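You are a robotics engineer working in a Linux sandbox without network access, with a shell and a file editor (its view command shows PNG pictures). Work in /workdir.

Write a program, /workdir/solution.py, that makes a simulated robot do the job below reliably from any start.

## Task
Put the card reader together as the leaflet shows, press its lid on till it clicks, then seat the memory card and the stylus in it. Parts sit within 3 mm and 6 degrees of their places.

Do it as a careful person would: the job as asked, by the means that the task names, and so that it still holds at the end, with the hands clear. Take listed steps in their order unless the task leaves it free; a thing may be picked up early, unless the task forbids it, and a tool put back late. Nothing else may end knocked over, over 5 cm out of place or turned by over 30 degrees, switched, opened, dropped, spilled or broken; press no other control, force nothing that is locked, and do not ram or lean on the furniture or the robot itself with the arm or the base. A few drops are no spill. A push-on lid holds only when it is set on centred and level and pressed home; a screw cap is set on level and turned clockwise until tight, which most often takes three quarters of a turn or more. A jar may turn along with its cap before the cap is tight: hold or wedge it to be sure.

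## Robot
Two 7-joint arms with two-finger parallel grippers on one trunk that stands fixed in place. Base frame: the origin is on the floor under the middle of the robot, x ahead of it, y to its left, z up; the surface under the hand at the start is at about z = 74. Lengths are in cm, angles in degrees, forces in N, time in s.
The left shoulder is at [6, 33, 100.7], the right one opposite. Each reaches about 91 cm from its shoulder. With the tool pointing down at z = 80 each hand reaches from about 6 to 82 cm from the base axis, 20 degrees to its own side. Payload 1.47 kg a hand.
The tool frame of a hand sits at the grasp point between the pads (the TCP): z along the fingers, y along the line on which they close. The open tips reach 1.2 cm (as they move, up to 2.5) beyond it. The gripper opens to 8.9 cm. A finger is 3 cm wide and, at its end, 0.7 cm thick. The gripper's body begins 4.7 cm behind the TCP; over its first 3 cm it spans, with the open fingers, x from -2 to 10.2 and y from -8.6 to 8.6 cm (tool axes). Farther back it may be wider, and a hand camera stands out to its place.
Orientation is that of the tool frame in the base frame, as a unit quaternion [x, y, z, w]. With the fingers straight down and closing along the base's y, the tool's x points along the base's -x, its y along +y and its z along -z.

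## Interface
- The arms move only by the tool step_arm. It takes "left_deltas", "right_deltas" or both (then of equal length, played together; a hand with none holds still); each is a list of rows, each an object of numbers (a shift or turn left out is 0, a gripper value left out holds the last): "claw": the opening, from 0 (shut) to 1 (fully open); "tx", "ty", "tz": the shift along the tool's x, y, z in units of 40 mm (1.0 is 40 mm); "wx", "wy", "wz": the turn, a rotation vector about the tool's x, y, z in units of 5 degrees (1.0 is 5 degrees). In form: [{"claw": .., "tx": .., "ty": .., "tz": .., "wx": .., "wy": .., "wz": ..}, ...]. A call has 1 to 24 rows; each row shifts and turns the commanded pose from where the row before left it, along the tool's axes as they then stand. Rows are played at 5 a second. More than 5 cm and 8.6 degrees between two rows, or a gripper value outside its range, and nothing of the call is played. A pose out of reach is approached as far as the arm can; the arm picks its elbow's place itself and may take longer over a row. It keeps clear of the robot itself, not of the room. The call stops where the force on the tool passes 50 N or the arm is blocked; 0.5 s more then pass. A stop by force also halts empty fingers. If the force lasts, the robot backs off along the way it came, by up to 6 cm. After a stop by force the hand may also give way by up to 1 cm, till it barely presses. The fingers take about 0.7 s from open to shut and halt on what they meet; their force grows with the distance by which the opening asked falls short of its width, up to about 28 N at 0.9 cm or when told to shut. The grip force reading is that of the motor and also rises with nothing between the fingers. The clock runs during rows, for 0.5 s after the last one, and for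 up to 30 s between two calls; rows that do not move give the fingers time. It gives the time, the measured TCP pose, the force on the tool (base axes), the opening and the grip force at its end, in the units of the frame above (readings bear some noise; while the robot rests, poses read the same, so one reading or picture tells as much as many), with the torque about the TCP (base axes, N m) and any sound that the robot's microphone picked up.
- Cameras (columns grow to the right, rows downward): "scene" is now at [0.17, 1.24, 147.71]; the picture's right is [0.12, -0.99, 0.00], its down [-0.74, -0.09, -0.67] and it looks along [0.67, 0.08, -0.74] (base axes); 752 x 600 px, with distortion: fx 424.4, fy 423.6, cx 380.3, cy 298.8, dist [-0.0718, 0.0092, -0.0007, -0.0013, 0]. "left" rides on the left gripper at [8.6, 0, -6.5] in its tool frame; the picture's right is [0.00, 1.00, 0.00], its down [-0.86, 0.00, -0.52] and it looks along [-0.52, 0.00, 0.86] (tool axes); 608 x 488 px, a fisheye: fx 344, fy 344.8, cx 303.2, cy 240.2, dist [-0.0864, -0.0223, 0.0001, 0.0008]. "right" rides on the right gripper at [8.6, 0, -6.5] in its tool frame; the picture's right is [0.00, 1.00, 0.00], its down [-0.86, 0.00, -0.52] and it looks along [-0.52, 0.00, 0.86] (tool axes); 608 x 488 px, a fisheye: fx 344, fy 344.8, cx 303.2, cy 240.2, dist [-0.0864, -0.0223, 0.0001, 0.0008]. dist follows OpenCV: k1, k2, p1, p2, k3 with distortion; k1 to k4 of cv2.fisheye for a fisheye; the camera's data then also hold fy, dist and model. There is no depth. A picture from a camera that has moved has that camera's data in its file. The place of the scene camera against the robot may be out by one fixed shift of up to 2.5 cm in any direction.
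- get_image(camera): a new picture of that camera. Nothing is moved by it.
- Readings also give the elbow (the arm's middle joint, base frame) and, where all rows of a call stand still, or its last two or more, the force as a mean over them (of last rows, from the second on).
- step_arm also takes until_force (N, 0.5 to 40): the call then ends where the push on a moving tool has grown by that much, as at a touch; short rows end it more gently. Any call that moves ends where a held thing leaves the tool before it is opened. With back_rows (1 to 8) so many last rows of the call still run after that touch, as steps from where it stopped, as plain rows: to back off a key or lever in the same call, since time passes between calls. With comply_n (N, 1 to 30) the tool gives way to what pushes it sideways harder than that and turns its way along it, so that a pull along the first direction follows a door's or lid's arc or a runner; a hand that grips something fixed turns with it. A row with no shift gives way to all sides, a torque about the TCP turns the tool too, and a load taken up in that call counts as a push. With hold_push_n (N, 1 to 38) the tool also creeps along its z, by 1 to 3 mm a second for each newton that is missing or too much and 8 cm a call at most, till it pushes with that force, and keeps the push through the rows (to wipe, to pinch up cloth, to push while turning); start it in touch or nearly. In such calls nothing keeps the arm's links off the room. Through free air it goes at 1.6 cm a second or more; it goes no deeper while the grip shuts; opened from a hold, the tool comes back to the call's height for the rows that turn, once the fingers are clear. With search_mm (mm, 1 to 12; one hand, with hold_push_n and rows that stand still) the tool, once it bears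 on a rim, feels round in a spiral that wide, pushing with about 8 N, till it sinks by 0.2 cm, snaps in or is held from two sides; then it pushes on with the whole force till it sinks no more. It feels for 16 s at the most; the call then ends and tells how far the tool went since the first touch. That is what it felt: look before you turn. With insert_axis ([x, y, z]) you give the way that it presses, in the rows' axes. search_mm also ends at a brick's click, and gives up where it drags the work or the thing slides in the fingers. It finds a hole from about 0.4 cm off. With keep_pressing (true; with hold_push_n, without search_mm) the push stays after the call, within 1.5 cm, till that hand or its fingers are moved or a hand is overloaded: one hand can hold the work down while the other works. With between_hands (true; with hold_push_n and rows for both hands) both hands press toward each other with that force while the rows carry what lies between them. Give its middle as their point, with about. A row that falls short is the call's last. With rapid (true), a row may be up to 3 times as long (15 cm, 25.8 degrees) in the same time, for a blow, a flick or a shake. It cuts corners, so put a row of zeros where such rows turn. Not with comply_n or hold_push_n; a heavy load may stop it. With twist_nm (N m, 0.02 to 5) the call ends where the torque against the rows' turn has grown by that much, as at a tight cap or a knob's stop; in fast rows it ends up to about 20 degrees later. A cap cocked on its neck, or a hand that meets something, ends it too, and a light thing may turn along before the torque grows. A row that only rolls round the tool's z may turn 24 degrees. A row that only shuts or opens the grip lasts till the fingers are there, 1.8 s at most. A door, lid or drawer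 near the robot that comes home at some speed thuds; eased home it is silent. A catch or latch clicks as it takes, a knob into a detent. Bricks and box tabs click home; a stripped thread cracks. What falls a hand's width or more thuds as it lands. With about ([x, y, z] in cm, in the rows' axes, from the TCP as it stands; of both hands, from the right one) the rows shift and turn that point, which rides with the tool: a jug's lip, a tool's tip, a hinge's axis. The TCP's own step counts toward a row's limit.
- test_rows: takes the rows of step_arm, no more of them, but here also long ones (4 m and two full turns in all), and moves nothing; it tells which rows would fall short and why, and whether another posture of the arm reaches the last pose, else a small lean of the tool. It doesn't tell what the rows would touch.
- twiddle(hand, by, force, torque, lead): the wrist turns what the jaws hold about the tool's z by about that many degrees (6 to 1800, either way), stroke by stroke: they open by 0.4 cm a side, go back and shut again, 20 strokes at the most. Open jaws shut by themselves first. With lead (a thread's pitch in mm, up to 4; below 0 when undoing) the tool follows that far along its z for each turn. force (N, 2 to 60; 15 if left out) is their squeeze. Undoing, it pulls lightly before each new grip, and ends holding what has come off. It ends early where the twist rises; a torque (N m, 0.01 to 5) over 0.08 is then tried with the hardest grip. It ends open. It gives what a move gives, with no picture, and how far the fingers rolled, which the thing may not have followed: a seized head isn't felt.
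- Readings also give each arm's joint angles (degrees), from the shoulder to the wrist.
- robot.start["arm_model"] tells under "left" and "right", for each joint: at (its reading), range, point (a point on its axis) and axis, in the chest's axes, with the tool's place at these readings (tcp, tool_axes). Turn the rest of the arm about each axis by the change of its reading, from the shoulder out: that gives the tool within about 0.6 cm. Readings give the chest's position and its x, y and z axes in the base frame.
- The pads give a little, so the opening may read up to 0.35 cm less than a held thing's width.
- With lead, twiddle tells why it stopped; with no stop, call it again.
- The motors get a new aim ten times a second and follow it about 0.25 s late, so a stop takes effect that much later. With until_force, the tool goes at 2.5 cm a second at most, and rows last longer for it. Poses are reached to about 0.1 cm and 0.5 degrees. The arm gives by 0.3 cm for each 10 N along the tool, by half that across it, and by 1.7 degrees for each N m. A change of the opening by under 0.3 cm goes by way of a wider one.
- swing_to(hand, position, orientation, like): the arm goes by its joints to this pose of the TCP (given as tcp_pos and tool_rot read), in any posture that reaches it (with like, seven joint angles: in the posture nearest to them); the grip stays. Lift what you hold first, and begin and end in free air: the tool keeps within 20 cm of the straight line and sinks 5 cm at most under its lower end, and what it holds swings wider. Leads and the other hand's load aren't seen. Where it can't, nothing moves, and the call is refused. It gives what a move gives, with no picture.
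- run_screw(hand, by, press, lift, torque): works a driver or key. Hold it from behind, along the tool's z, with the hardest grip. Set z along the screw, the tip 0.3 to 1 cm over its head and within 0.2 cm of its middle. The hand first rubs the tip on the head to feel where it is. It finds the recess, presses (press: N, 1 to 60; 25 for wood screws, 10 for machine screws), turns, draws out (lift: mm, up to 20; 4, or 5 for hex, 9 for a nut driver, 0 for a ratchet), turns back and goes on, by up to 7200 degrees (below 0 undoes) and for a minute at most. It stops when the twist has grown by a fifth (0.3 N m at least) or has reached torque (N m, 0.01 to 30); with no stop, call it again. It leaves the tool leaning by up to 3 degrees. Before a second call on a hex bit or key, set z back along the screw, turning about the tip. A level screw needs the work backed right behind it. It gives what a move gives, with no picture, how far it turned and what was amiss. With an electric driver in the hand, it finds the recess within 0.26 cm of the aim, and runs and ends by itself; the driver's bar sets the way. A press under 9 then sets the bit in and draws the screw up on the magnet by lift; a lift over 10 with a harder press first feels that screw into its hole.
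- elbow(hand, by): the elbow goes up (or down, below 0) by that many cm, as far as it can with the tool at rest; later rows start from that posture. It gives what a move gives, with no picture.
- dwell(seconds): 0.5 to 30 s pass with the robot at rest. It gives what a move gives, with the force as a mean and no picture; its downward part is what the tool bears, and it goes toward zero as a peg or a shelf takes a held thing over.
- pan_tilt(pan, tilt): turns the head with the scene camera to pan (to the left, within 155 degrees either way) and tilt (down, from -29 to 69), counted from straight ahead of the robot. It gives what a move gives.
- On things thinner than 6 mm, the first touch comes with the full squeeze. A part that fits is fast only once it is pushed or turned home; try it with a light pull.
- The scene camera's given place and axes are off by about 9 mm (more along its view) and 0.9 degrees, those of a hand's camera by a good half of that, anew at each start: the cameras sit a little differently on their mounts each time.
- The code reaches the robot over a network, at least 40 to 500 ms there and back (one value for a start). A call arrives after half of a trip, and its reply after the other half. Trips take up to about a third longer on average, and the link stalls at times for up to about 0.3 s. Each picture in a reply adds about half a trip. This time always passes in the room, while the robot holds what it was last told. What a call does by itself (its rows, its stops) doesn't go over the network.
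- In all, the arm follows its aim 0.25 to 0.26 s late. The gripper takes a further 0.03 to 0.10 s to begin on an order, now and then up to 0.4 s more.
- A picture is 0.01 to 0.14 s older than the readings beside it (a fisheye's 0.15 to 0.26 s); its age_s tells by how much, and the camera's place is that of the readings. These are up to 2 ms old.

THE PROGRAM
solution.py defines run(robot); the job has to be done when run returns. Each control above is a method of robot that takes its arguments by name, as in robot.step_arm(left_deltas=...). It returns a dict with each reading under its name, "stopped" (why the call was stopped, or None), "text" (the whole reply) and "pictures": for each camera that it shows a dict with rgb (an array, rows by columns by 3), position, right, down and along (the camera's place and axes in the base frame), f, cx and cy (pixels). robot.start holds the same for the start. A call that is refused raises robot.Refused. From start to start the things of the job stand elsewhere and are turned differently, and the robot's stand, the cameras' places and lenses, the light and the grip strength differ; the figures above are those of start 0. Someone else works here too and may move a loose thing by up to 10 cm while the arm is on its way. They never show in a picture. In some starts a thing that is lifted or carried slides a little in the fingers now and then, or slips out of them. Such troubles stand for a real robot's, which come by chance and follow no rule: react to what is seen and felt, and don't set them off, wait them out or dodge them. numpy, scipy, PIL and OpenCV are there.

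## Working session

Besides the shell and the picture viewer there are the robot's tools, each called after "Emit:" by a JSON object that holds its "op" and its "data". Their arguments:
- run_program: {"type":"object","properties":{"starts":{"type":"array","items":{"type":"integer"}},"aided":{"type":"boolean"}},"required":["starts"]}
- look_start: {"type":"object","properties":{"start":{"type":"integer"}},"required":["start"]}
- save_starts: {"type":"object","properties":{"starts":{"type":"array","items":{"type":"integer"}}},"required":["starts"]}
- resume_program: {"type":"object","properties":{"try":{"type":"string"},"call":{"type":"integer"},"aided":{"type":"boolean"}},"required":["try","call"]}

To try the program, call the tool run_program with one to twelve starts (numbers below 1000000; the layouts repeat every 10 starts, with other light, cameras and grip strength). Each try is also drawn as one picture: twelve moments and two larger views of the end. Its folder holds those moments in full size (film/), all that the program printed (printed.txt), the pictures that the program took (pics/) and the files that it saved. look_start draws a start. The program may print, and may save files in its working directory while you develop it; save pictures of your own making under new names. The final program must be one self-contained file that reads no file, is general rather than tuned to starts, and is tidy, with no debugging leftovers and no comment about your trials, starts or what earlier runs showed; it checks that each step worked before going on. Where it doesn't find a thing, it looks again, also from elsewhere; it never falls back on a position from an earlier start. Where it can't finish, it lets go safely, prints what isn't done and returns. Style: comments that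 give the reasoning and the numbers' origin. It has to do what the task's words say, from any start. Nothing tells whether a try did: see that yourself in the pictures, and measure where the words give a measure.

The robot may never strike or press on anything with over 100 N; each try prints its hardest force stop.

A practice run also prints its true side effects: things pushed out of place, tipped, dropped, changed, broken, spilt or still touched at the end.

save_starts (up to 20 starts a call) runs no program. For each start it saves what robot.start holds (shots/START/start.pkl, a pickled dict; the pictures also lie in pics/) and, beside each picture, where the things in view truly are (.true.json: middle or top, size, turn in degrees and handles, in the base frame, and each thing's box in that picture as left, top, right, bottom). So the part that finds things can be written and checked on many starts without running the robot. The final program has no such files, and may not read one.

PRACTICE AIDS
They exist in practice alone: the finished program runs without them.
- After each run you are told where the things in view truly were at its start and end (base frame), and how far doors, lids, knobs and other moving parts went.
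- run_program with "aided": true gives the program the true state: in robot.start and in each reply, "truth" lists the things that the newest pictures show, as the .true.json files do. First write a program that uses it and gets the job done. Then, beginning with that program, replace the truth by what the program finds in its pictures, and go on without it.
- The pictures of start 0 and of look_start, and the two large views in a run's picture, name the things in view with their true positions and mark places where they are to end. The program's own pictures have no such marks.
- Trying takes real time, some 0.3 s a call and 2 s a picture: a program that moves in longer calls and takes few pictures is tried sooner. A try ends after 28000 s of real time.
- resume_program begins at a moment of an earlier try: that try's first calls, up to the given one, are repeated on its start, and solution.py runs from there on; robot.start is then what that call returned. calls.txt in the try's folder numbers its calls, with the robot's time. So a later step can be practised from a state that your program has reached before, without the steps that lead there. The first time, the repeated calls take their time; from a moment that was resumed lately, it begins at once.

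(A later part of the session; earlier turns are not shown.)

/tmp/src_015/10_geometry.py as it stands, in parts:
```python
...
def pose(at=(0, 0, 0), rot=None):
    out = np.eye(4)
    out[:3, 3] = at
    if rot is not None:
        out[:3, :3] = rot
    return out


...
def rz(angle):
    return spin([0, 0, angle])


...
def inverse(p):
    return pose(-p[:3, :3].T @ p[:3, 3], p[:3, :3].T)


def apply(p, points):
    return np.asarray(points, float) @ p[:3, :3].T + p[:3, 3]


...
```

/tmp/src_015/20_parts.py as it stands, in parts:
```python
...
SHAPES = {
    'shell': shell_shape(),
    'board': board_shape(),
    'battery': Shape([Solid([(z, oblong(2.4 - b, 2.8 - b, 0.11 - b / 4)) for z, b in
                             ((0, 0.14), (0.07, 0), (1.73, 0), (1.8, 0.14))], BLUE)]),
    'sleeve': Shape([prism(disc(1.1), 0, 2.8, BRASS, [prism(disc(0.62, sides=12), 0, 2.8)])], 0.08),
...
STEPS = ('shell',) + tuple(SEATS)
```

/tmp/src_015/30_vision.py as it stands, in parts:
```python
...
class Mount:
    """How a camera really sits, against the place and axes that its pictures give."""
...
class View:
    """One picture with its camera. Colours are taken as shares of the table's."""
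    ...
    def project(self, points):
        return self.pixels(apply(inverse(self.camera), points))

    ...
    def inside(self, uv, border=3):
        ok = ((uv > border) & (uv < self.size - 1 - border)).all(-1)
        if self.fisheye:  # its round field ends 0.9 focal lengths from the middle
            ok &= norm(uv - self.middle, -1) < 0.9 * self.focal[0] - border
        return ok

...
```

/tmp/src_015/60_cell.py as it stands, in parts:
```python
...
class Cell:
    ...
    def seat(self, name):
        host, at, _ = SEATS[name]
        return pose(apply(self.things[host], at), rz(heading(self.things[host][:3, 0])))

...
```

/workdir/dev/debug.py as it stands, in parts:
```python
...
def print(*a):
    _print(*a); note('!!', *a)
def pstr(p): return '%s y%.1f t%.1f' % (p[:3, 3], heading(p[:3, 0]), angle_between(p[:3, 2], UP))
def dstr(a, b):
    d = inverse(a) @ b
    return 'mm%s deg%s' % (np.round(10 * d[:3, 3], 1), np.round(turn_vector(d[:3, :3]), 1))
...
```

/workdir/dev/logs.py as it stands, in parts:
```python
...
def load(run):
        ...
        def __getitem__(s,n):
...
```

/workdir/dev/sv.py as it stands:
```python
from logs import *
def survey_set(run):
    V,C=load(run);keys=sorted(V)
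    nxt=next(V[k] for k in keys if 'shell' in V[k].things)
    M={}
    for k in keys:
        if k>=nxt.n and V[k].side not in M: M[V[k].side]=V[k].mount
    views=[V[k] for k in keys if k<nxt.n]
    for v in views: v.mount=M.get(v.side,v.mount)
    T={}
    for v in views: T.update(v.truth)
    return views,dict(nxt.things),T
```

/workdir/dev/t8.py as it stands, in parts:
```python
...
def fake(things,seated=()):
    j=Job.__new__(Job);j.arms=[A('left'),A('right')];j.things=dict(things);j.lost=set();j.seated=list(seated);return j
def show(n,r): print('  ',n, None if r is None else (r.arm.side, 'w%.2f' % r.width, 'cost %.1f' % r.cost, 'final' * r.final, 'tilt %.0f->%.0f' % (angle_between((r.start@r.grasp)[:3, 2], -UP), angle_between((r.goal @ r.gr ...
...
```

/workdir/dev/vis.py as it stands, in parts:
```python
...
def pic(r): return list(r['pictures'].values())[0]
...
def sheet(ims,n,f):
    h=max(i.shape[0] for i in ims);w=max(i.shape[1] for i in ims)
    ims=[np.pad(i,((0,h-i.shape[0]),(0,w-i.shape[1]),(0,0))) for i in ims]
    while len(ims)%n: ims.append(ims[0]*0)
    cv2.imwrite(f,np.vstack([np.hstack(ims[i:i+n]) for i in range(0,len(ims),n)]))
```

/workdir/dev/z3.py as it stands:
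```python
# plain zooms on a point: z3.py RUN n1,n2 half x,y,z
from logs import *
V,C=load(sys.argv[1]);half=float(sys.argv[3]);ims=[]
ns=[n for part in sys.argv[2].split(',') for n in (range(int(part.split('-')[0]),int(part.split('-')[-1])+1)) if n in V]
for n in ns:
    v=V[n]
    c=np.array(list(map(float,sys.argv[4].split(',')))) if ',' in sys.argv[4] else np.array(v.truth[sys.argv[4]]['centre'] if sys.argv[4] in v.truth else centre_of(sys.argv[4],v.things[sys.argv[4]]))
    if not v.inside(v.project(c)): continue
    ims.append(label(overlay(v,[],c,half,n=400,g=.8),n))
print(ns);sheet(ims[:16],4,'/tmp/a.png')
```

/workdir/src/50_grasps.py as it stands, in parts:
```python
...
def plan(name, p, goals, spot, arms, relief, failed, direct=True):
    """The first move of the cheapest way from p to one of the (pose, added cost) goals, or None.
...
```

Emit:
{"op": "run_program", "data": {"starts": [7,11,12,13,16,18], "aided": true}}

```text
start 7: the program ran to its end; ended at 987 s after 392 calls; force stops 0; side effects: none; picture: runs/016_start7/film.png
truly, at the start (base frame, cm): reader shell middle [44.7, -11.9, 74.6], turned 78.0 degrees; circuit board middle [70.4, 5.5, 74.8], turned -146.0 degrees; battery pack middle [58.3, 6.6, 74.9], turned 120.0 degrees; brass sleeve middle [67.4, -4.6, 75.4], turned 93.0 degrees; red button middle [72.7, 11.3, 75.1], turned 18.0 degrees; light pipe middle [58.7, -6.4, 75.2], turned 32.0 degrees; memory card middle [72.0, -13.5, 76.0], turned -90.0 degrees; reader stylus tool middle [85.6, -24.5, 75.0], turned 28.0 degrees; reader lid middle [50.9, 16.5, 75.2], turned -72.0 degrees
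truly, at the end (base frame, cm): reader shell middle [46.2, 0.3, 74.6], turned 1.0 degrees; brass sleeve middle [49.1, 1.8, 75.7], turned -21.0 degrees; red button middle [43.6, -0.6, 76.4], turned 122.0 degrees; memory card middle [44.7, 1.5, 76.6], turned 1.0 degrees; reader stylus tool middle [85.6, -24.5, 75.0], turned 28.0 degrees; reader lid middle [46.2, 0.3, 75.8], turned 1.0 degrees
card: the right arm did not arrive: injected: the held thing left the tool
card: the left arm did not arrive: injected: the held thing left the tool
stylus: there is no way to get hold of the stylus
stylus: there is no way to get hold of the stylus
stylus: there is no way to get hold of the stylus
stylus: there is no way to get hold of the stylus
stylus: there is no way to get hold of the stylus
stylus: there is no way to get hold of the stylus
stylus: there is no way to get hold of the stylus
stylus: there is no way to get hold of the stylus
stylus: there is no way to get hold of the stylus
stylus: there is no way to get hold of the stylus
Not in place: stylus
calls 392 real 1043 cpu 220

start 11: the program ran to its end; ended at 1036 s after 379 calls; force stops 0; side effects: none; picture: runs/016_start11/film.png
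truly, at the start (base frame, cm): reader shell middle [64.0, 7.6, 74.6], turned -64.0 degrees; circuit board middle [54.6, 16.2, 74.8], turned 1.0 degrees; battery pack middle [43.7, 9.7, 74.9], turned -60.0 degrees; brass sleeve middle [53.3, -8.4, 75.4], turned 59.0 degrees; red button middle [58.0, -3.2, 75.1], turned 32.0 degrees; light pipe middle [58.1, -11.6, 75.2], turned 44.0 degrees; memory card middle [72.0, -3.5, 76.0], turned -90.0 degrees; reader stylus tool middle [65.6, 4.8, 76.2], turned -54.0 degrees; reader lid middle [73.9, 42.8, 75.2], turned -3.0 degrees
truly, at the end (base frame, cm): reader shell middle [41.4, -4.1, 74.6], turned -2.0 degrees; brass sleeve middle [44.4, -2.7, 75.7], turned -115.0 degrees; red button middle [38.7, -4.9, 76.4], turned 12.0 degrees; light pipe middle [40.8, -5.0, 76.1], turned -20.0 degrees; memory card middle [39.8, -2.9, 76.6], turned -2.0 degrees; reader stylus tool middle [44.5, -2.7, 77.7], turned -2.0 degrees; reader lid middle [41.4, -4.1, 75.8], turned -2.0 degrees
board: the right arm did not arrive: stopped in row 1 (left hand): the held thing left the tool; the commanded pose is now the measured one
card: the right arm did not arrive: injected: the held thing left the tool
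card: there is no way to get hold of the card
card: the right arm did not arrive: injected: the held thing left the tool
The card reader is put together.
calls 379 real 1033 cpu 164

start 12: the program ran to its end; ended at 1069 s after 424 calls; force stops 0; side effects: none; picture: runs/016_start12/film.png
truly, at the start (base frame, cm): reader shell middle [69.6, 9.3, 74.6], turned -122.0 degrees; circuit board middle [78.3, 29.5, 74.8], turned 130.0 degrees; battery pack middle [60.6, 19.9, 74.9], turned 30.0 degrees; brass sleeve middle [78.5, 1.0, 75.4], turned -132.0 degrees; red button middle [59.5, -17.0, 75.1], turned -2.0 degrees; light pipe middle [63.9, -18.0, 75.2], turned -172.0 degrees; memory card middle [77.0, -8.5, 76.0], turned -90.0 degrees; reader stylus tool middle [70.3, 7.5, 75.7], turned -140.0 degrees; reader lid middle [60.9, -2.8, 75.2], turned 171.0 degrees
truly, at the end (base frame, cm): reader shell middle [44.3, 0.4, 74.6], turned 0.0 degrees; circuit board middle [42.9, 0.4, 75.5], turned 0.0 degrees; brass sleeve middle [47.2, 1.9, 75.7], turned 165.0 degrees; red button middle [41.6, -0.4, 76.4], turned -103.0 degrees; light pipe middle [43.7, -0.5, 76.1], turned 159.0 degrees; memory card middle [45.5, 5.2, 74.1], turned 70.0 degrees; reader stylus tool middle [46.1, 17.1, 75.0], turned -31.0 degrees; reader lid middle [44.3, 0.4, 75.8], turned 0.0 degrees
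card: the right arm did not arrive: injected: the held thing left the tool
card: the fingers missed the card
card: the fingers missed the card
card: the left arm did not arrive: stopped in row 8 (left hand): the held thing left the tool; the commanded pose is now the measured one
card: the left arm did not arrive: stopped in row 7 (left hand): the held thing left the tool; the commanded pose is now the measured one
card: there is no way to get hold of the card
card: there is no way to get hold of the card
card: there is no way to get hold of the card
card: there is no way to get hold of the card
card: there is no way to get hold of the card
Not in place: card, stylus
calls 424 real 1116 cpu 247

start 13: the program ran to its end; ended at 1171 s after 542 calls; force stops 0; side effects: none; picture: runs/016_start13/film.png
truly, at the start (base frame, cm): reader shell middle [48.8, -14.1, 74.6], turned 12.0 degrees; circuit board middle [59.1, 26.1, 75.4], turned 32.0 degrees; battery pack middle [60.0, 14.1, 74.9], turned -91.0 degrees; brass sleeve middle [59.3, 18.9, 75.4], turned 140.0 degrees; red button middle [42.9, 5.6, 75.1], turned 164.0 degrees; light pipe middle [56.5, -1.5, 75.2], turned 48.0 degrees; memory card middle [67.0, 1.5, 76.0], turned -90.0 degrees; reader stylus tool middle [67.1, -5.4, 77.4], turned -13.0 degrees; reader lid middle [58.6, 6.5, 75.2], turned 174.0 degrees; leaflet middle [79.2, 18.9, 87.3], turned -89.0 degrees
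truly, at the end (base frame, cm): reader shell middle [44.9, -7.2, 74.6], turned 1.0 degrees; red button middle [42.3, -8.1, 76.4], turned 66.0 degrees; memory card middle [43.3, -6.1, 76.6], turned 1.0 degrees; reader stylus tool middle [47.8, -5.6, 77.7], turned 1.0 degrees; reader lid middle [44.9, -7.2, 75.8], turned 1.0 degrees
battery: the left arm did not arrive: stopped in row 7 (left hand): the held thing left the tool; the commanded pose is now the measured one
battery: the battery lies differently from what was thought
lid: the left arm did not arrive: stopped in row 8 (left hand): the held thing left the tool; the commanded pose is now the measured one
card: the left arm did not arrive: injected: the held thing left the tool
card: the fingers missed the card
card: the left arm did not arrive: injected: the held thing left the tool
card: the left arm did not arrive: fell short
card: the left arm did not arrive: fell short
card: the left arm did not arrive: fell short
card: the left arm did not arrive: fell short
card: the left arm did not arrive: fell short
card: the left arm did not arrive: fell short
card: the left arm did not arrive: fell short
card: the left arm did not arrive: fell short
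card: the left arm did not arrive: fell short
The card reader is put together.
calls 542 real 1242 cpu 266

start 16: the program ran to its end; ended at 1142 s after 423 calls; force stops 0; side effects: none; picture: runs/016_start16/film.png
truly, at the start (base frame, cm): reader shell middle [62.9, -3.3, 74.6], turned 49.0 degrees; circuit board middle [52.0, 18.8, 74.8], turned -179.0 degrees; battery pack middle [50.4, 10.8, 74.9], turned 57.0 degrees; brass sleeve middle [55.1, -24.6, 75.4], turned 76.0 degrees; red button middle [40.6, -25.0, 75.1], turned 152.0 degrees; light pipe middle [64.1, -15.5, 75.2], turned -133.0 degrees; memory card middle [67.0, -18.5, 76.0], turned -90.0 degrees; reader stylus tool middle [57.9, -17.4, 75.0], turned -81.0 degrees; reader lid middle [65.1, 31.4, 75.2], turned 161.0 degrees
truly, at the end (base frame, cm): reader shell middle [45.9, -1.7, 74.6], turned 180.0 degrees; circuit board middle [47.3, -1.8, 75.5], turned 180.0 degrees; brass sleeve middle [43.0, -3.2, 75.7], turned 36.0 degrees; red button middle [48.6, -0.9, 76.4], turned 82.0 degrees; light pipe middle [46.5, -0.9, 76.1], turned 175.0 degrees; memory card middle [47.5, -3.0, 76.6], turned 180.0 degrees; reader stylus tool middle [43.0, -3.2, 77.7], turned 179.0 degrees; reader lid middle [45.9, -1.7, 75.8], turned 180.0 degrees
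shell: the fingers missed the shell
card: the left arm did not arrive: injected: the held thing left the tool
card: the fingers missed the card
card: the fingers missed the card
card: the fingers missed the card
card: the right arm did not arrive: injected: the held thing left the tool
The card reader is put together.
calls 423 real 1146 cpu 201

start 18: the program ran to its end; ended at 997 s after 426 calls; force stops 0; side effects: none; picture: runs/016_start18/film.png
truly, at the start (base frame, cm): reader shell middle [49.7, -14.2, 74.6], turned -75.0 degrees; circuit board middle [63.6, 11.0, 74.8], turned -134.0 degrees; battery pack middle [74.7, 23.2, 74.9], turned 40.0 degrees; brass sleeve middle [64.3, 1.3, 75.4], turned -179.0 degrees; red button middle [57.7, 5.5, 75.1], turned 123.0 degrees; light pipe middle [73.8, -12.6, 74.5], turned -170.0 degrees; memory card middle [72.2, -8.5, 76.0], turned -90.0 degrees; reader stylus tool middle [66.9, -14.4, 75.0], turned -166.0 degrees; reader lid middle [50.9, 13.6, 75.2], turned 60.0 degrees
truly, at the end (base frame, cm): reader shell middle [44.1, -2.1, 74.6], turned 0.0 degrees; brass sleeve middle [47.0, -0.6, 75.7], turned -129.0 degrees; red button middle [41.4, -2.9, 76.4], turned 105.0 degrees; light pipe middle [43.5, -3.0, 76.1], turned -3.0 degrees; memory card middle [42.5, -0.9, 76.6], turned 0.0 degrees; reader stylus tool middle [47.0, -0.6, 77.7], turned -1.0 degrees; reader lid middle [44.1, -2.1, 75.8], turned 0.0 degrees
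battery: the fingers missed the battery
card: the right arm did not arrive: injected: the held thing left the tool
card: the right arm did not arrive: injected: the held thing left the tool
The card reader is put together.
calls 426 real 1229 cpu 340
```

```bash
cd /workdir; grep -v '^\[2[0-9]\]    ' runs/016_start7/notes.txt | cut -c1-200 | awk '/things/{print} /INJECTED card/{f=1} f' | head -90; grep -h "stylus" runs/015_start7/notes.txt runs/011_start7/notes.txt | cut -c1-900 | head -8
```

```text
[22] things lid [50.98 16.6  74.  ] y-71.6 t0.0; battery [58.34  6.62 74.  ] y120.5 t0.0; board [70.42  5.56 74.  ] y-145.6 t0.0; button [72.76 11.28 74.  ] y1.3 t0.0; pipe [58.7 -6.3 74. ] y-5.9 t0.0
[216] !! INJECTED card at [38.72  0.28 80.22] from reader [-7.48  0.02  6.19] w 0.0
[216] !! card: the right arm did not arrive: injected: the held thing left the tool
[220] == advance card lost {'card'} t 548
[220] search card
[222]     swing_to right [-26.1, -3.1, -2.6, 119.6, -0.2, 63.3, -86.5]
[229]   found [37.53  0.07 74.1 ] y1.5 t90.0 [37.49  1.67 74.1 ] TRUE [37.5, 1.6, 74.1] y2.0 t90 cpu 4
[229] == advance card lost set() t 571
[229] plan card  ('right', 'w2.40', 'cost 16.5', 'final', 'tilt 65->25', 'goal [44.7   1.46 76.25] y1.2 t0.0') cpu 5
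[241]    stop {'until_force': 3.0} [37.33  4.54 76.4 ] F [-1.1, 0.1, 0.4] w 3.08 stopped in row 8 (right hand): touch
[242] picked card [37.47  0.02 74.11] y1.5 t90.0 w 2.38 vs plan mm[-0.  -0.9  0. ] deg[ 0.  0. -0.]
[243]  beside [-5.65 -1.12  2.03] cpu 0.2
[247] !! INJECTED card at [45.66  5.07 80.05] from reader [-0.66  4.78  6.02] w 0.03
[248] !! card: the left arm did not arrive: injected: the held thing left the tool
[252] == advance card lost {'card'} t 630
[252] search card
[255]     swing_to right [-27.4, -3.0, -1.4, 119.5, 0.0, 63.4, -86.9]
[261]   found [45.64  7.47 74.  ] y1.4 t0.4 [45.63  7.47 75.6 ] TRUE [45.6, 7.4, 75.6] y2.0 t0 cpu 2
[261] == advance card lost set() t 653
[261] plan card  ('right', 'w0.21', 'cost 3.7', 'final', 'tilt 0->0', 'goal [44.71  1.46 74.95] y1.1 t0.0') cpu 1
[273] picked card [45.56  7.47 73.95] y1.0 t0.1 w 0.20 vs plan mm[-0.  -0.  -0.1] deg[0. 0. 0.]
[274]  beside [-7.02  0.86 -0.55] cpu 0.2
[277]  watcher [ 3.47 14.69 11.93] tool y [ 0.02 -1.    0.  ] twist -53 66
[279]   fit sight card 0.80/173 lid 0.75/803
[279]  sight held mm[-0.9 -0.4  0.6] deg[ 0.   0.1 -0.2] reader mm[-0.8 -0.3 -0. ] deg[-0. -0.  0.] home [45.89  1.44 79.68]
[281]    stop {'until_force': 3.0} [45.9   1.57 81.68] F [0.8, 1.0, 0.3] w 0.2 stopped in row 11 (right hand): touch
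[282]    stop {'until_force': 3.0} [45.86  1.26 81.65] F [-0.4, 0.4, 0.0] w 0.2 stopped in row 10 (right hand): touch
[283]    stop {'until_force': 3.0} [45.9   1.48 80.88] F [-0.6, 0.2, -0.1] w 0.2 stopped in row 17 (right hand): touch
[284]    stop {'until_force': 8} [45.9   1.54 79.74] F [1.3, 0.0, -0.1] w 0.2 stopped in row 16 (right hand): touch
[284]  inserted at [45.9   1.54 79.74]
[289]   fit inspect card 0.92/207 lid 0.83/861
[289] inspect card True [ 0.04 -0.02  1.55  0.52] lost set() seated ['shell', 'board', 'battery', 'sleeve', 'button', 'pipe', 'lid']
[289] == advance stylus lost set() t 694
[289] plan stylus  None cpu 1
[289] make room stylus True
[289] plan stylus ['card'] None cpu 0
[289] !! stylus: there is no way to get hold of the stylus
[293] == advance stylus lost {'stylus'} t 725
[293] search stylus
[301]   found [ 83.98 -21.42  75.01] y28.2 t90.0 [ 85.61 -24.46  75.01] TRUE [85.6, -24.5, 75.0] y28.0 t90 cpu 12
[301] == advance stylus lost set() t 736
[301] plan stylus  None cpu 0
[301] make room stylus True
[301] plan stylus ['card'] None cpu 0
[301] !! stylus: there is no way to get hold of the stylus
[305] == advance stylus lost {'stylus'} t 762
[305] search stylus
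[311]   found [ 83.97 -21.43  75.01] y28.3 t90.0 [ 85.61 -24.47  75.01] TRUE [85.6, -24.5, 75.0] y28.0 t90 cpu 10
[311] == advance stylus lost set() t 762
[311] plan stylus  None cpu 0
[311] make room stylus True
[311] plan stylus ['card'] None cpu 0
[311] !! stylus: there is no way to get hold of the stylus
[315] == advance stylus lost {'stylus'} t 788
[315] search stylus
[321]   found [ 83.95 -21.45  75.01] y28.4 t90.0 [ 85.59 -24.48  75.01] TRUE [85.6, -24.5, 75.0] y28.0 t90 cpu 8
[321] == advance stylus lost set() t 788
[321] plan stylus  None cpu 0
[321] make room stylus True
[321] plan stylus ['card'] None cpu 0
[321] !! stylus: there is no way to get hold of the stylus
[325] == advance stylus lost {'stylus'} t 811
[325] search stylus
[331]   found [ 83.95 -21.44  75.01] y28.4 t90.0 [ 85.59 -24.47  75.01] TRUE [85.6, -24.5, 75.0] y28.0 t90 cpu 8
[331] == advance stylus lost set() t 811
[331] plan stylus  None cpu 0
[331] make room stylus True
[331] plan stylus ['card'] None cpu 0
[331] !! stylus: there is no way to get hold of the stylus
[335] == advance stylus lost {'stylus'} t 834
[335] search stylus
[341]   found [ 83.96 -21.42  75.01] y28.3 t90.0 [ 85.59 -24.46  75.01] TRUE [85.6, -24.5, 75.0] y28.0 t90 cpu 9
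[341] == advance stylus lost set() t 834
[341] plan stylus  None cpu 0
[341] make room stylus True
[341] plan stylus ['card'] None cpu 0
[341] !! stylus: there is no way to get hold of the stylus
[345] == advance stylus lost {'stylus'} t 858
[345] search stylus
[351]   found [ 83.94 -21.45  75.01] y28.5 t90.0 [ 85.59 -24.48  75.01] TRUE [85.6, -24.5, 75.0] y28.0 t90 cpu 12
[351] == advance stylus lost set() t 858
[351] plan stylus  None cpu 0
[351] make room stylus True
[351] plan stylus ['card'] None cpu 0
[351] !! stylus: there is no way to get hold of the stylus
[355] == advance stylus lost {'stylus'} t 886
[355] search stylus
[361]   found [ 83.96 -21.45  75.01] y28.3 t90.0 [ 85.6  -24.49  75.01] TRUE [85.6, -24.5, 75.0] y28.0 t90 cpu 8
[361] == advance stylus lost set() t 886
[361] plan stylus  None cpu 0
[22] things lid [50.97 16.6  74.  ] y-71.6 t0.0; battery [58.32  6.64 74.  ] y120.6 t0.0; board [70.41  5.58 74.  ] y-145.6 t0.0; button [72.75 11.31 74.  ] y1.2 t0.0; pipe [58.69 -6.27 74.  ] y-6.5 t0.0; card [ 71.99 -13.35  74.37] y-90.1 t1.0; sleeve [67.35 -4.53 74.  ] y-24.2 t0.0; stylus [ 84.08 -21.34  75.01] y27.2 t90.0; shell [ 44.73 -11.78  74.  ] y78.1 t0.0
[735] !! Not in place: card, stylus
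[24]     stylus [ 84.05 -21.37  75.01] y27.2 t90.0 
[254] == advance stylus lost set() t 662
[254] plan stylus ('right', 'w6.90', 'cost 13.7', '', 'tilt 30->30', 'goal [ 50.99 -15.27  75.  ] y-60.0 t90.0') cpu 11
[263] picked stylus [ 83.96 -21.41  75.01] y28.4 t90.0 w 6.90 vs plan mm[0.  0.6 0. ] deg[-0.  0. -0.]
[268]   fit set_down stylus 0.71/261
[273] == advance stylus lost set() t 701
```

View /workdir/runs/016_start7/film.png

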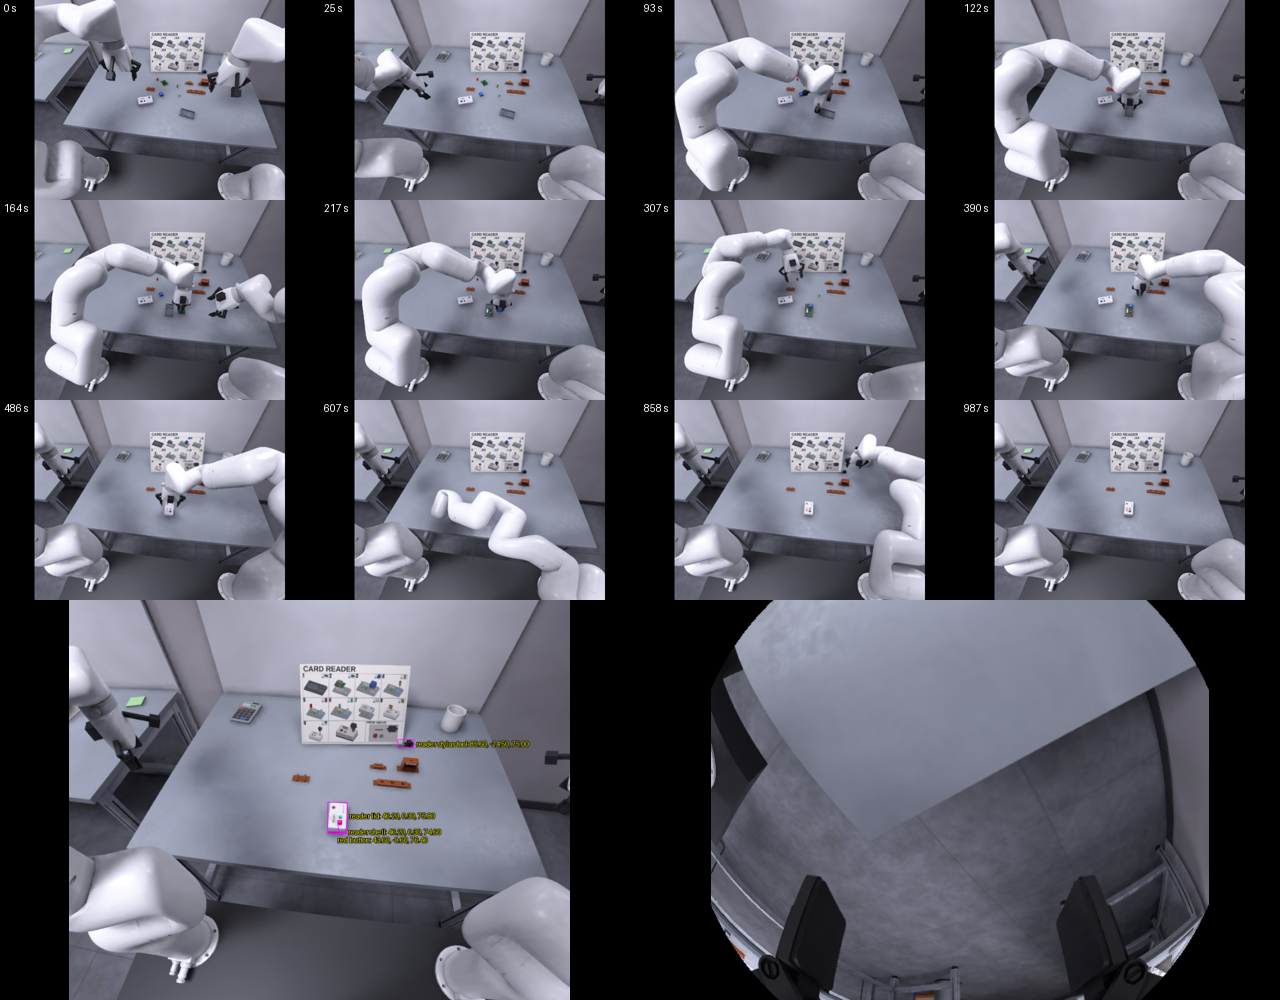

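```bash
cd /workdir; cat > dev/t32.py <<'E'
from logs import *
from t8 import fake,show
for run in sys.argv[1].split(','):
    V,C=load(run);keys=sorted(V)
    v=next(V[k] for k in keys if 'shell' in V[k].things);th=dict(v.things)
    print(run,'leaflet',pstr(th['leaflet']),'stylus',pstr(th['stylus']), 'in leaflet frame',apply(inverse(th['leaflet']),apply(th['stylus'],[[0,0,0],[0,0,6.9]])))
    for k in keys:
        e=C[k][4].get('truth') or []
        t=[x for x in e if x['name']=='leaflet']
        if t: print('  true',t[0]);break
    j=fake(th);j.failed=[]
    j.things['shell']=pose([46,0,74]);j.seated=['shell']
    for n in STEPS[1:8]: j.things[n]=j.seat(n);j.seated.append(n)
    show('stylus',j.plan('stylus'))
    show('no leaflet',j.plan('stylus',True,['leaflet']))
E
OMP_NUM_THREADS=1 python dev/t32.py 011_start7,015_start7,016_start7; OMP_NUM_THREADS=1 python dev/z3.py 016_start7 295-312 8 85.6,-24.5,75
```

```text
011_start7 leaflet [84.4 -3.1 74. ] yaw -80.00 tilt 0.00 stylus [ 84.054 -21.373  75.007] yaw 27.24 tilt 90.00 in leaflet frame [[17.935 -3.514  1.007]
 [24.525 -1.469  1.007]]
  true {'name': 'leaflet', 'centre': [93.2, -1.8, 87.3], 'size': [42.0, 19.3, 26.5], 'yaw': -83.0, 'tilt': 0, 'foot_top_z': [74.0, 100.5]}
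   stylus ('right', 'w6.90', 'cost 13.7', '', 'tilt 30->30', 'grasp', array([-0.07,  1.71,  3.45]), 'tool x,y at goal', array([ 0.4, -0.8]), array([-0.9, -0.5]))
   no leaflet ('right', 'w6.90', 'cost 13.7', '', 'tilt 30->30', 'grasp', array([-0.07,  1.71,  3.45]), 'tool x,y at goal', array([ 0.4, -0.8]), array([-0.9, -0.5]))
015_start7 leaflet [86.8 -2.7 74. ] yaw -92.00 tilt 0.00 stylus [ 84.08  -21.339  75.007] yaw 27.16 tilt 90.00 in leaflet frame [[18.723 -2.068  1.007]
 [24.749  1.294  1.007]]
  true {'name': 'leaflet', 'centre': [93.2, -1.8, 87.3], 'size': [42.0, 19.3, 26.5], 'yaw': -83.0, 'tilt': 0, 'foot_top_z': [74.0, 100.5]}
   stylus None
   no leaflet ('right', 'w6.90', 'cost 13.7', '', 'tilt 30->30', 'grasp', array([-0.07,  1.71,  3.45]), 'tool x,y at goal', array([ 0.4, -0.8]), array([-0.9, -0.5]))
016_start7 leaflet [83.677 -3.148 74.   ] yaw -82.58 tilt 0.00 stylus [ 84.088 -21.36   75.007] yaw 27.16 tilt 90.00 in leaflet frame [[18.113 -1.943  1.007]
 [24.607  0.388  1.007]]
  true {'name': 'leaflet', 'centre': [93.2, -1.8, 87.3], 'size': [42.0, 19.3, 26.5], 'yaw': -83.0, 'tilt': 0, 'foot_top_z': [74.0, 100.5]}
   stylus None
   no leaflet ('right', 'w6.90', 'cost 13.7', '', 'tilt 30->30', 'grasp', array([-0.07,  1.71,  3.45]), 'tool x,y at goal', array([ 0.4, -0.8]), array([-0.9, -0.5]))
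[297, 299, 301, 307, 309, 311]
```

View /tmp/a.png

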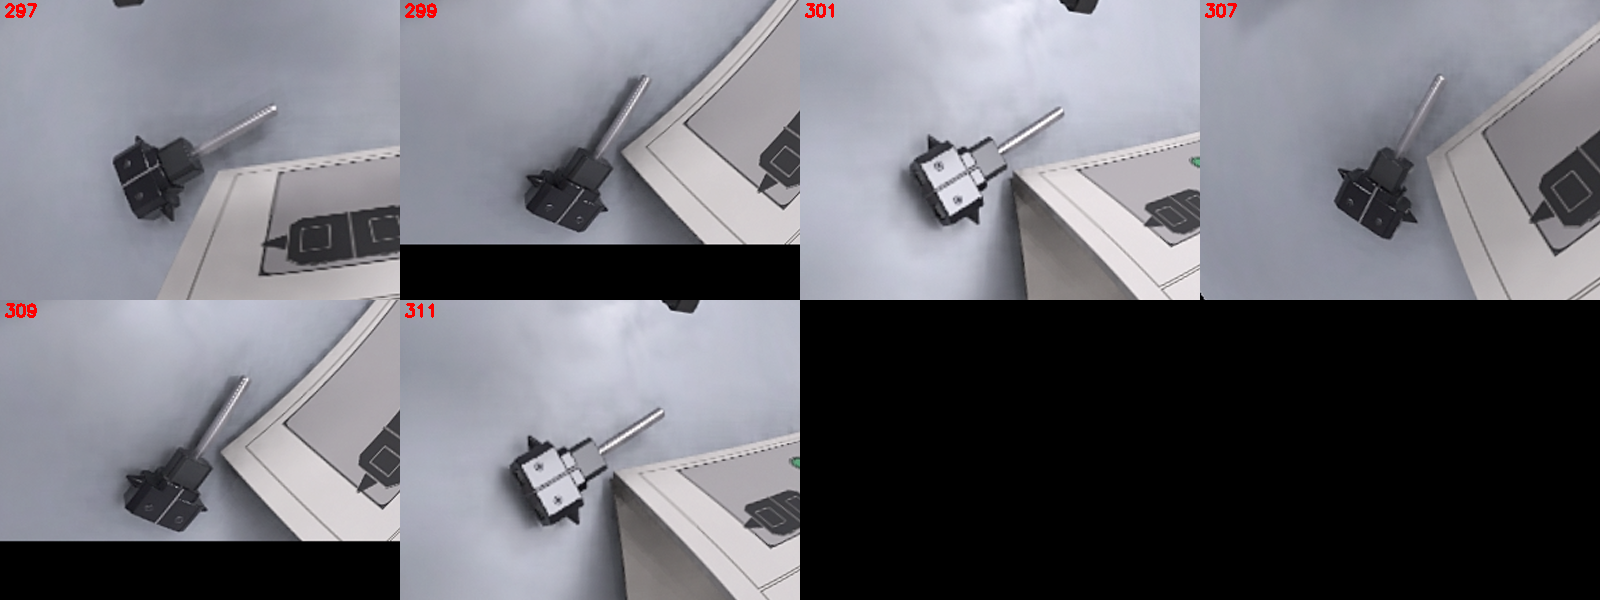

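```bash
cd /workdir; cat > dev/t33.py <<'E'
from sv import *
for run in sys.argv[1:]:
    run=run.split('/')[-1];V,C=load(run);keys=sorted(V)
    first=dict.__getitem__(V,keys[0])[2].get('leaflet');th=next(e[2] for e in map(lambda k:dict.__getitem__(V,k),keys) if 'shell' in e[2])
    t=next((x for k in sorted(C) for x in C[k][4].get('truth') or [] if x['name']=='leaflet'),None)
    T=pose([*t['centre'][:2],74],rz(t['yaw']))@pose([0,-9.65,0])
    print(run,pstr(T),'scene',dstr(T,first),'refined',dstr(T,th['leaflet']))
E
OMP_NUM_THREADS=1 python dev/t33.py runs/014* runs/015* runs/016*
```

```text
014_start1 [76.603  1.091 74.   ] yaw -84.00 tilt 0.00 scene mm[27.8 16.2  0. ] deg[ 0.  0. -2.] refined mm[-2.5  0.7  0. ] deg[-0.  0.  0.]
014_start2 [85.351  4.868 74.   ] yaw -91.00 tilt 0.00 scene mm[3.6 6.5 0. ] deg[ 0.  0. -3.] refined mm[ 0.8  2.  -0. ] deg[-0.  -0.  -0.2]
014_start4 [ 80.763 -11.695  74.   ] yaw -93.00 tilt 0.00 scene mm[ 0.3 52.5  0. ] deg[0. 0. 3.] refined mm[-0.3  0.3 -0. ] deg[-0.  -0.  -0.3]
014_start5 [ 83.344 -17.257  74.   ] yaw -98.00 tilt 0.00 scene mm[22.7 -0.3  0. ] deg[0. 0. 0.] refined mm[ 2.9 -0.3 -0. ] deg[-0.  -0.   0.4]
014_start6 [78.397 -2.476 74.   ] yaw -80.00 tilt 0.00 scene mm[ 7.9 14.9  0. ] deg[0. 0. 2.] refined mm[0.4 0.5 0. ] deg[ 0.  -0.  -0.2]
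014_start8 [83.661 -4.506 74.   ] yaw -78.00 tilt 0.00 scene mm[13.2 -9.6  0. ] deg[0. 0. 0.] refined mm[-2.1  0.3  0. ] deg[-0. -0. -0.]
015_start0 [80.844  1.057 74.   ] yaw -82.00 tilt 0.00 scene mm[-18.3   9.2   0. ] deg[ 0.  0. -4.] refined mm[-1.9  2.4  0. ] deg[-0.   0.  -0.2]
015_start3 [69.551 18.732 74.   ] yaw -89.00 tilt 0.00 scene mm[  7.  -15.6   0. ] deg[ 0.  0. -1.] refined mm[-1.  1.  0.] deg[-0.  -0.   0.2]
015_start4 [ 80.763 -11.695  74.   ] yaw -93.00 tilt 0.00 scene mm[ 0.3 52.5  0. ] deg[0. 0. 3.] refined mm[-0.3  0.3 -0. ] deg[-0.  -0.  -0.3]
015_start5 [ 83.344 -17.257  74.   ] yaw -98.00 tilt 0.00 scene mm[22.7 -0.3  0. ] deg[0. 0. 0.] refined mm[ 2.9  0.1 -0. ] deg[-0.  -0.   0.5]
015_start7 [83.622 -2.976 74.   ] yaw -83.00 tilt 0.00 scene mm[-11.8  25.4   0. ] deg[ 0.  0. -3.] refined mm[ 1.1 31.9  0. ] deg[ 0.  0. -9.]
015_start9 [77.932  8.1   74.   ] yaw -70.00 tilt 0.00 scene mm[-15.5  27.6   0. ] deg[0. 0. 0.] refined mm[-2.6 -0.   0. ] deg[ 0.   0.  -0.5]
016_start11 [76.603  1.091 74.   ] yaw -84.00 tilt 0.00 scene mm[ 40.3 135.5   0. ] deg[0. 0. 2.] refined mm[-4.1 89.1  0. ] deg[-0.   0.   0.1]
016_start12 [85.351  4.868 74.   ] yaw -91.00 tilt 0.00 scene mm[3.6 6.5 0. ] deg[0. 0. 5.] refined mm[ 2.2  1.7 -0. ] deg[-0.   0.  -0.1]
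016_start13 [69.551 18.732 74.   ] yaw -89.00 tilt 0.00 scene mm[ 7.3 -0.6  0. ] deg[ 0.  0. -1.] refined mm[ 1.2 -0.4  0. ] deg[ 0.  -0.   0.3]
016_start16 [78.397 -2.476 74.   ] yaw -80.00 tilt 0.00 scene mm[-24.2   5.3   0. ] deg[ 0.  0. -2.] refined mm[1.2 1.7 0. ] deg[ 0.  -0.   0.4]
016_start18 [83.661 -4.506 74.   ] yaw -78.00 tilt 0.00 scene mm[19.5 19.8  0. ] deg[ 0.  0. -4.] refined mm[1.3 0.5 0. ] deg[ 0.   0.  -0.1]
016_start7 [83.622 -2.976 74.   ] yaw -83.00 tilt 0.00 scene mm[-11.8  25.4   0. ] deg[ 0.  0. -3.] refined mm[1.8 0.3 0. ] deg[-0.  -0.   0.4]
```

```bash
cd /workdir; for s in 12 ; do echo "=== $s"; grep -v '^\[2[0-9]\]    ' runs/016_start$s/notes.txt | cut -c1-190 | awk '/INJECTED card/{f=1} f' | grep -v swing_to | head -75; done
```

```text
=== 12
[233] !! INJECTED card at [43.81 -5.47 80.51] from reader [-0.64 -5.87  6.53] w 0.01
[233] !! card: the right arm did not arrive: injected: the held thing left the tool
[237] == advance card lost {'card'} t 586
[237] search card
[245]   found [44.4  -4.97 74.11] y-4.5 t90.0 [44.27 -6.56 74.11] TRUE [44.3, -6.5, 74.1] y-5.0 t90 cpu 4
[245] == advance card lost set() t 602
[245] plan card  ('left', 'w2.40', 'cost 22.8', '', 'tilt 0->0', 'goal [ 47.6  -17.    74.11] y-90.0 t90.0') cpu 5
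[255]    stop {'until_force': 3.0} [44.26 -6.63 76.51] F [0.4, 0.5, 0.4] w 3.08 stopped in row 8 (left hand): touch
[257] !! card: the fingers missed the card
[261] == advance card lost {'card'} t 647
[261] search card
[268]   found [43.47 -4.85 74.11] y-3.8 t90.0 [43.36 -6.45 74.11] TRUE [43.3, -6.4, 74.1] y-4.0 t90 cpu 3
[268] == advance card lost set() t 654
[268] plan card  ('left', 'w2.40', 'cost 23.5', '', 'tilt 0->0', 'goal [ 45.2  -18.39  74.11] y150.0 t90.0') cpu 5
[278]    stop {'until_force': 3.0} [43.32 -6.48 76.49] F [0.0, 0.5, -0.8] w 3.1 stopped in row 6 (left hand): touch
[280] !! card: the fingers missed the card
[284] == advance card lost {'card'} t 700
[284] search card
[291]   found [42.67 -4.65 74.11] y-2.5 t90.0 [42.6  -6.25 74.11] TRUE [42.6, -6.2, 74.1] y-3.0 t90 cpu 7
[291] == advance card lost set() t 707
[291] plan card  ('left', 'w2.40', 'cost 24.9', '', 'tilt 20->20', 'goal [ 47.39 -16.2   74.11] y-60.0 t90.0') cpu 11
[301]    stop {'until_force': 3.0} [42.63 -5.7  76.86] F [-0.5, 0.0, 1.0] w 3.1 stopped in row 8 (left hand): touch
[302] picked card [42.64 -4.71 74.1 ] y-2.6 t90.0 w 2.41 vs plan mm[0.  1.5 0. ] deg[ 0. -0. -0.]
[305]   fit set_down card 0.86/140
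[308] !! INJECTED card at [ 46.2  -16.87  77.17] from reader [  1.81 -17.22   3.19] w 0.0
[312] set down; goal [ 47.39 -16.2   74.11] y-60.0 t90.0 lost set()
[312] == advance card lost set() t 777
[312] plan card  ('left', 'w2.40', 'cost 14.1', 'final', 'tilt 53->35', 'goal [42.8   1.57 76.23] y-0.4 t0.0') cpu 9
[323]    stop {'until_force': 3.0} [ 43.77 -18.27  76.66] F [-0.7, -0.4, 0.9] w 3.07 stopped in row 8 (left hand): touch
[324] picked card [ 47.35 -16.37  74.11] y-60.3 t90.0 w 2.41 vs plan mm[-0.   1.6  0. ] deg[-0. -0. -0.]
[325]  beside [ 3.77  0.96 -3.34] cpu 0.4
[326]    stop {} [ 43.72 -13.08  83.67] F [0.1, 1.0, 0.5] w 0.02 stopped in row 8 (left hand): the held thing left the tool
[326] !! card: the left arm did not arrive: stopped in row 8 (left hand): the held thing left the tool; the commanded pose is now the measured one
[330] == advance card lost {'card'} t 818
[330] search card
[338]   found [ 46.44 -16.35  74.11] y-57.3 t90.0 [ 45.09 -17.22  74.11] TRUE [45.1, -17.2, 74.1] y-57.0 t90 cpu 9
[338] == advance card lost set() t 828
[338] plan card  ('left', 'w2.40', 'cost 14.2', 'final', 'tilt 55->35', 'goal [42.74  1.58 76.23] y-0.6 t0.0') cpu 10
[349]    stop {'until_force': 3.0} [ 42.99 -18.43  76.65] F [0.2, 0.4, 0.8] w 3.12 stopped in row 9 (left hand): touch
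[350] picked card [ 46.45 -16.4   74.11] y-57.2 t90.0 w 2.38 vs plan mm[-0.   1.3  0. ] deg[-0. -0. -0.]
[351]  beside [ 3.78  0.95 -3.34] cpu 0.3
[354]     elbow left [-30.5, 18.2, 54.1, 141.1, 50.8, 23.5, 63.2]
[354]    TEXT ['left hand out of reach, approached as far as the arm can: row 1']
[355]  watcher [  7.02 -10.03  10.48] tool y [ 1.   -0.01 -0.  ] twist 63 -56
[357]   fit sight card 0.82/369 lid 0.88/651
[357]  sight held mm[ 0.3 -0.3 -1.7] deg[ 0.1 -0.4 -0.3] reader mm[0.5 0.1 0. ] deg[-0.  -0.   0.1] home [42.68  4.19 79.14]
[358]    stop {} [42.72  4.16 81.86] F [-0.5, -0.1, 0.7] w 0.0 stopped in row 7 (left hand): the held thing left the tool
[358] !! card: the left arm did not arrive: stopped in row 7 (left hand): the held thing left the tool; the commanded pose is now the measured one
[362] == advance card lost {'card'} t 907
[362] search card
[371]   found [44.05  5.66 74.11] y69.7 t90.0 [45.55  5.11 74.11] TRUE [45.5, 5.2, 74.1] y70.0 t90 cpu 13
[371] == advance card lost set() t 929
[371] plan card  None cpu 0
[371] make room card True
[371] !! card: there is no way to get hold of the card
[375] == advance card lost {'card'} t 947
[375] search card
[383]   found [44.01  5.71 74.11] y69.7 t90.0 [45.52  5.16 74.11] TRUE [45.5, 5.2, 74.1] y70.0 t90 cpu 7
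[383] == advance card lost set() t 966
[383] plan card  None cpu 0
[383] make room card True
[383] !! card: there is no way to get hold of the card
[387] == advance card lost {'card'} t 977
[387] search card
[395]   found [44.01  5.7  74.11] y69.8 t90.0 [45.51  5.15 74.11] TRUE [45.5, 5.2, 74.1] y70.0 t90 cpu 5
[395] == advance card lost set() t 996
[395] plan card  None cpu 0
[395] make room card True
[395] !! card: there is no way to get hold of the card
[399] == advance card lost {'card'} t 1006
[399] search card
[407]   found [44.02  5.7  74.11] y69.8 t90.0 [45.52  5.15 74.11] TRUE [45.5, 5.2, 74.1] y70.0 t90 cpu 4
[407] == advance card lost set() t 1024
[407] plan card  None cpu 0
[407] make room card True
```

```bash
cd /workdir; ls runs/016_start11/pics | head -12; cat > dev/t34.py <<'E'
from sv import *
ims=[]
def draw(v,p,col,im):
    o=SHAPES['leaflet'].points
    uv=v.project(apply(p,o));ok=v.inside(uv)&(apply(inverse(v.camera),apply(p,o))[:,2]>0)
    for q in uv[ok]: cv2.circle(im,tuple(q.round().astype(int)),1,col,-1)
for run in sys.argv[1:]:
    V,C=load(run);views,things,T=survey_set(run);keys=sorted(V);t=T['leaflet']
    Tp=pose([*t['centre'][:2],74],rz(t['yaw']))@pose([0,-9.65,0]);first=dict.__getitem__(V,keys[0])[2].get('leaflet')
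    S=View(pic(glob.glob(f'runs/{run}/pics/*scene.png')[0]),Mount()) if 0 else None
    for v in [views[i] for i in (1,2,3,6,7)]:
        im=np.ascontiguousarray(v.rgb[...,::-1]);draw(v,Tp,(0,255,0),im);draw(v,first,(0,0,255),im);draw(v,things['leaflet'],(255,0,0),im)
        ims.append(cv2.resize(im[::-1,::-1],(400,320)))
    f=sorted(glob.glob(f'runs/{run}/pics/*scene.png'))[-1];ims.append(cv2.resize(cv2.imread(f),(400,320)))
sheet(ims,3,'/tmp/a.png')
E
OMP_NUM_THREADS=1 python dev/t34.py 015_start7 016_start11; cat dev/vis.py | head -40
```

```text
000_left.json
000_left.png
000_right.json
000_right.png
000_scene.json
000_scene.png
007_scene.json
007_scene.png
010_left.json
010_left.png
012_left.json
012_left.png
import numpy as np,cv2,pickle,glob
from scipy.spatial.transform import Rotation as Rot
def rz(a): return Rot.from_euler('z',a,degrees=True).as_matrix()
def pic(r): return list(r['pictures'].values())[0]
def proj(c,P):
    M=np.array([c['right'],c['down'],c['along']]); q=(np.asarray(P,float)-c['position'])@M.T
    r=np.hypot(q[...,0],q[...,1])+1e-12; th=np.arctan2(r,q[...,2]); k=c['dist']
    if c['model']=='fisheye':
        d=th*(1+k[0]*th**2+k[1]*th**4+k[2]*th**6+k[3]*th**8)
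        return np.stack([c['f']*d*q[...,0]/r+c['cx'],c['fy']*d*q[...,1]/r+c['cy']],-1)
    x=q[...,0]/q[...,2];y=q[...,1]/q[...,2];r2=x*x+y*y;g=1+k[0]*r2+k[1]*r2*r2
    return np.stack([c['f']*(x*g+2*k[2]*x*y+k[3]*(r2+2*x*x))+c['cx'],c['fy']*(y*g+k[2]*(r2+2*y*y)+2*k[3]*x*y)+c['cy']],-1)
def gam(im,g): return (255*(im/255.)**g).astype(np.uint8)
def plane(c,o,ex,ey,w,h,s,g=1,grid=True):
    u,v=np.meshgrid((np.arange(int(w*s))+.5)/s-w/2,h/2-(np.arange(int(h*s))+.5)/s)
    P=np.array(o)+u[...,None]*ex+v[...,None]*ey
    m=proj(c,P).astype(np.float32)
    im=gam(cv2.remap(c['rgb'],m[...,0],m[...,1],cv2.INTER_CUBIC)[...,::-1],g).copy()
    if grid:
        for x in range(-int(w/2),int(w/2)+1):
            for y in range(-int(h/2),int(h/2)+1):
                cv2.drawMarker(im,(int((x+w/2)*s),int((h/2-y)*s)),(0,255,255) if x or y else (0,0,255),cv2.MARKER_CROSS,5)
    return im
def zoom(c,t,half,n=600,g=1):
    a=np.array(t)-c['position'];a/=np.linalg.norm(a);ex=np.cross(a,[0,0,1.]) if abs(a[2])<.97 else -c['right']
    ex=ex-a*(a@ex);ex/=np.linalg.norm(ex);ey=np.cross(ex,a)
    return plane(c,t,ex,ey,2*half,1.5*half,n/2/half,g,False)
def sheet(ims,n,f):
    h=max(i.shape[0] for i in ims);w=max(i.shape[1] for i in ims)
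    ims=[np.pad(i,((0,h-i.shape[0]),(0,w-i.shape[1]),(0,0))) for i in ims]
    while len(ims)%n: ims.append(ims[0]*0)
    cv2.imwrite(f,np.vstack([np.hstack(ims[i:i+n]) for i in range(0,len(ims),n)]))
```

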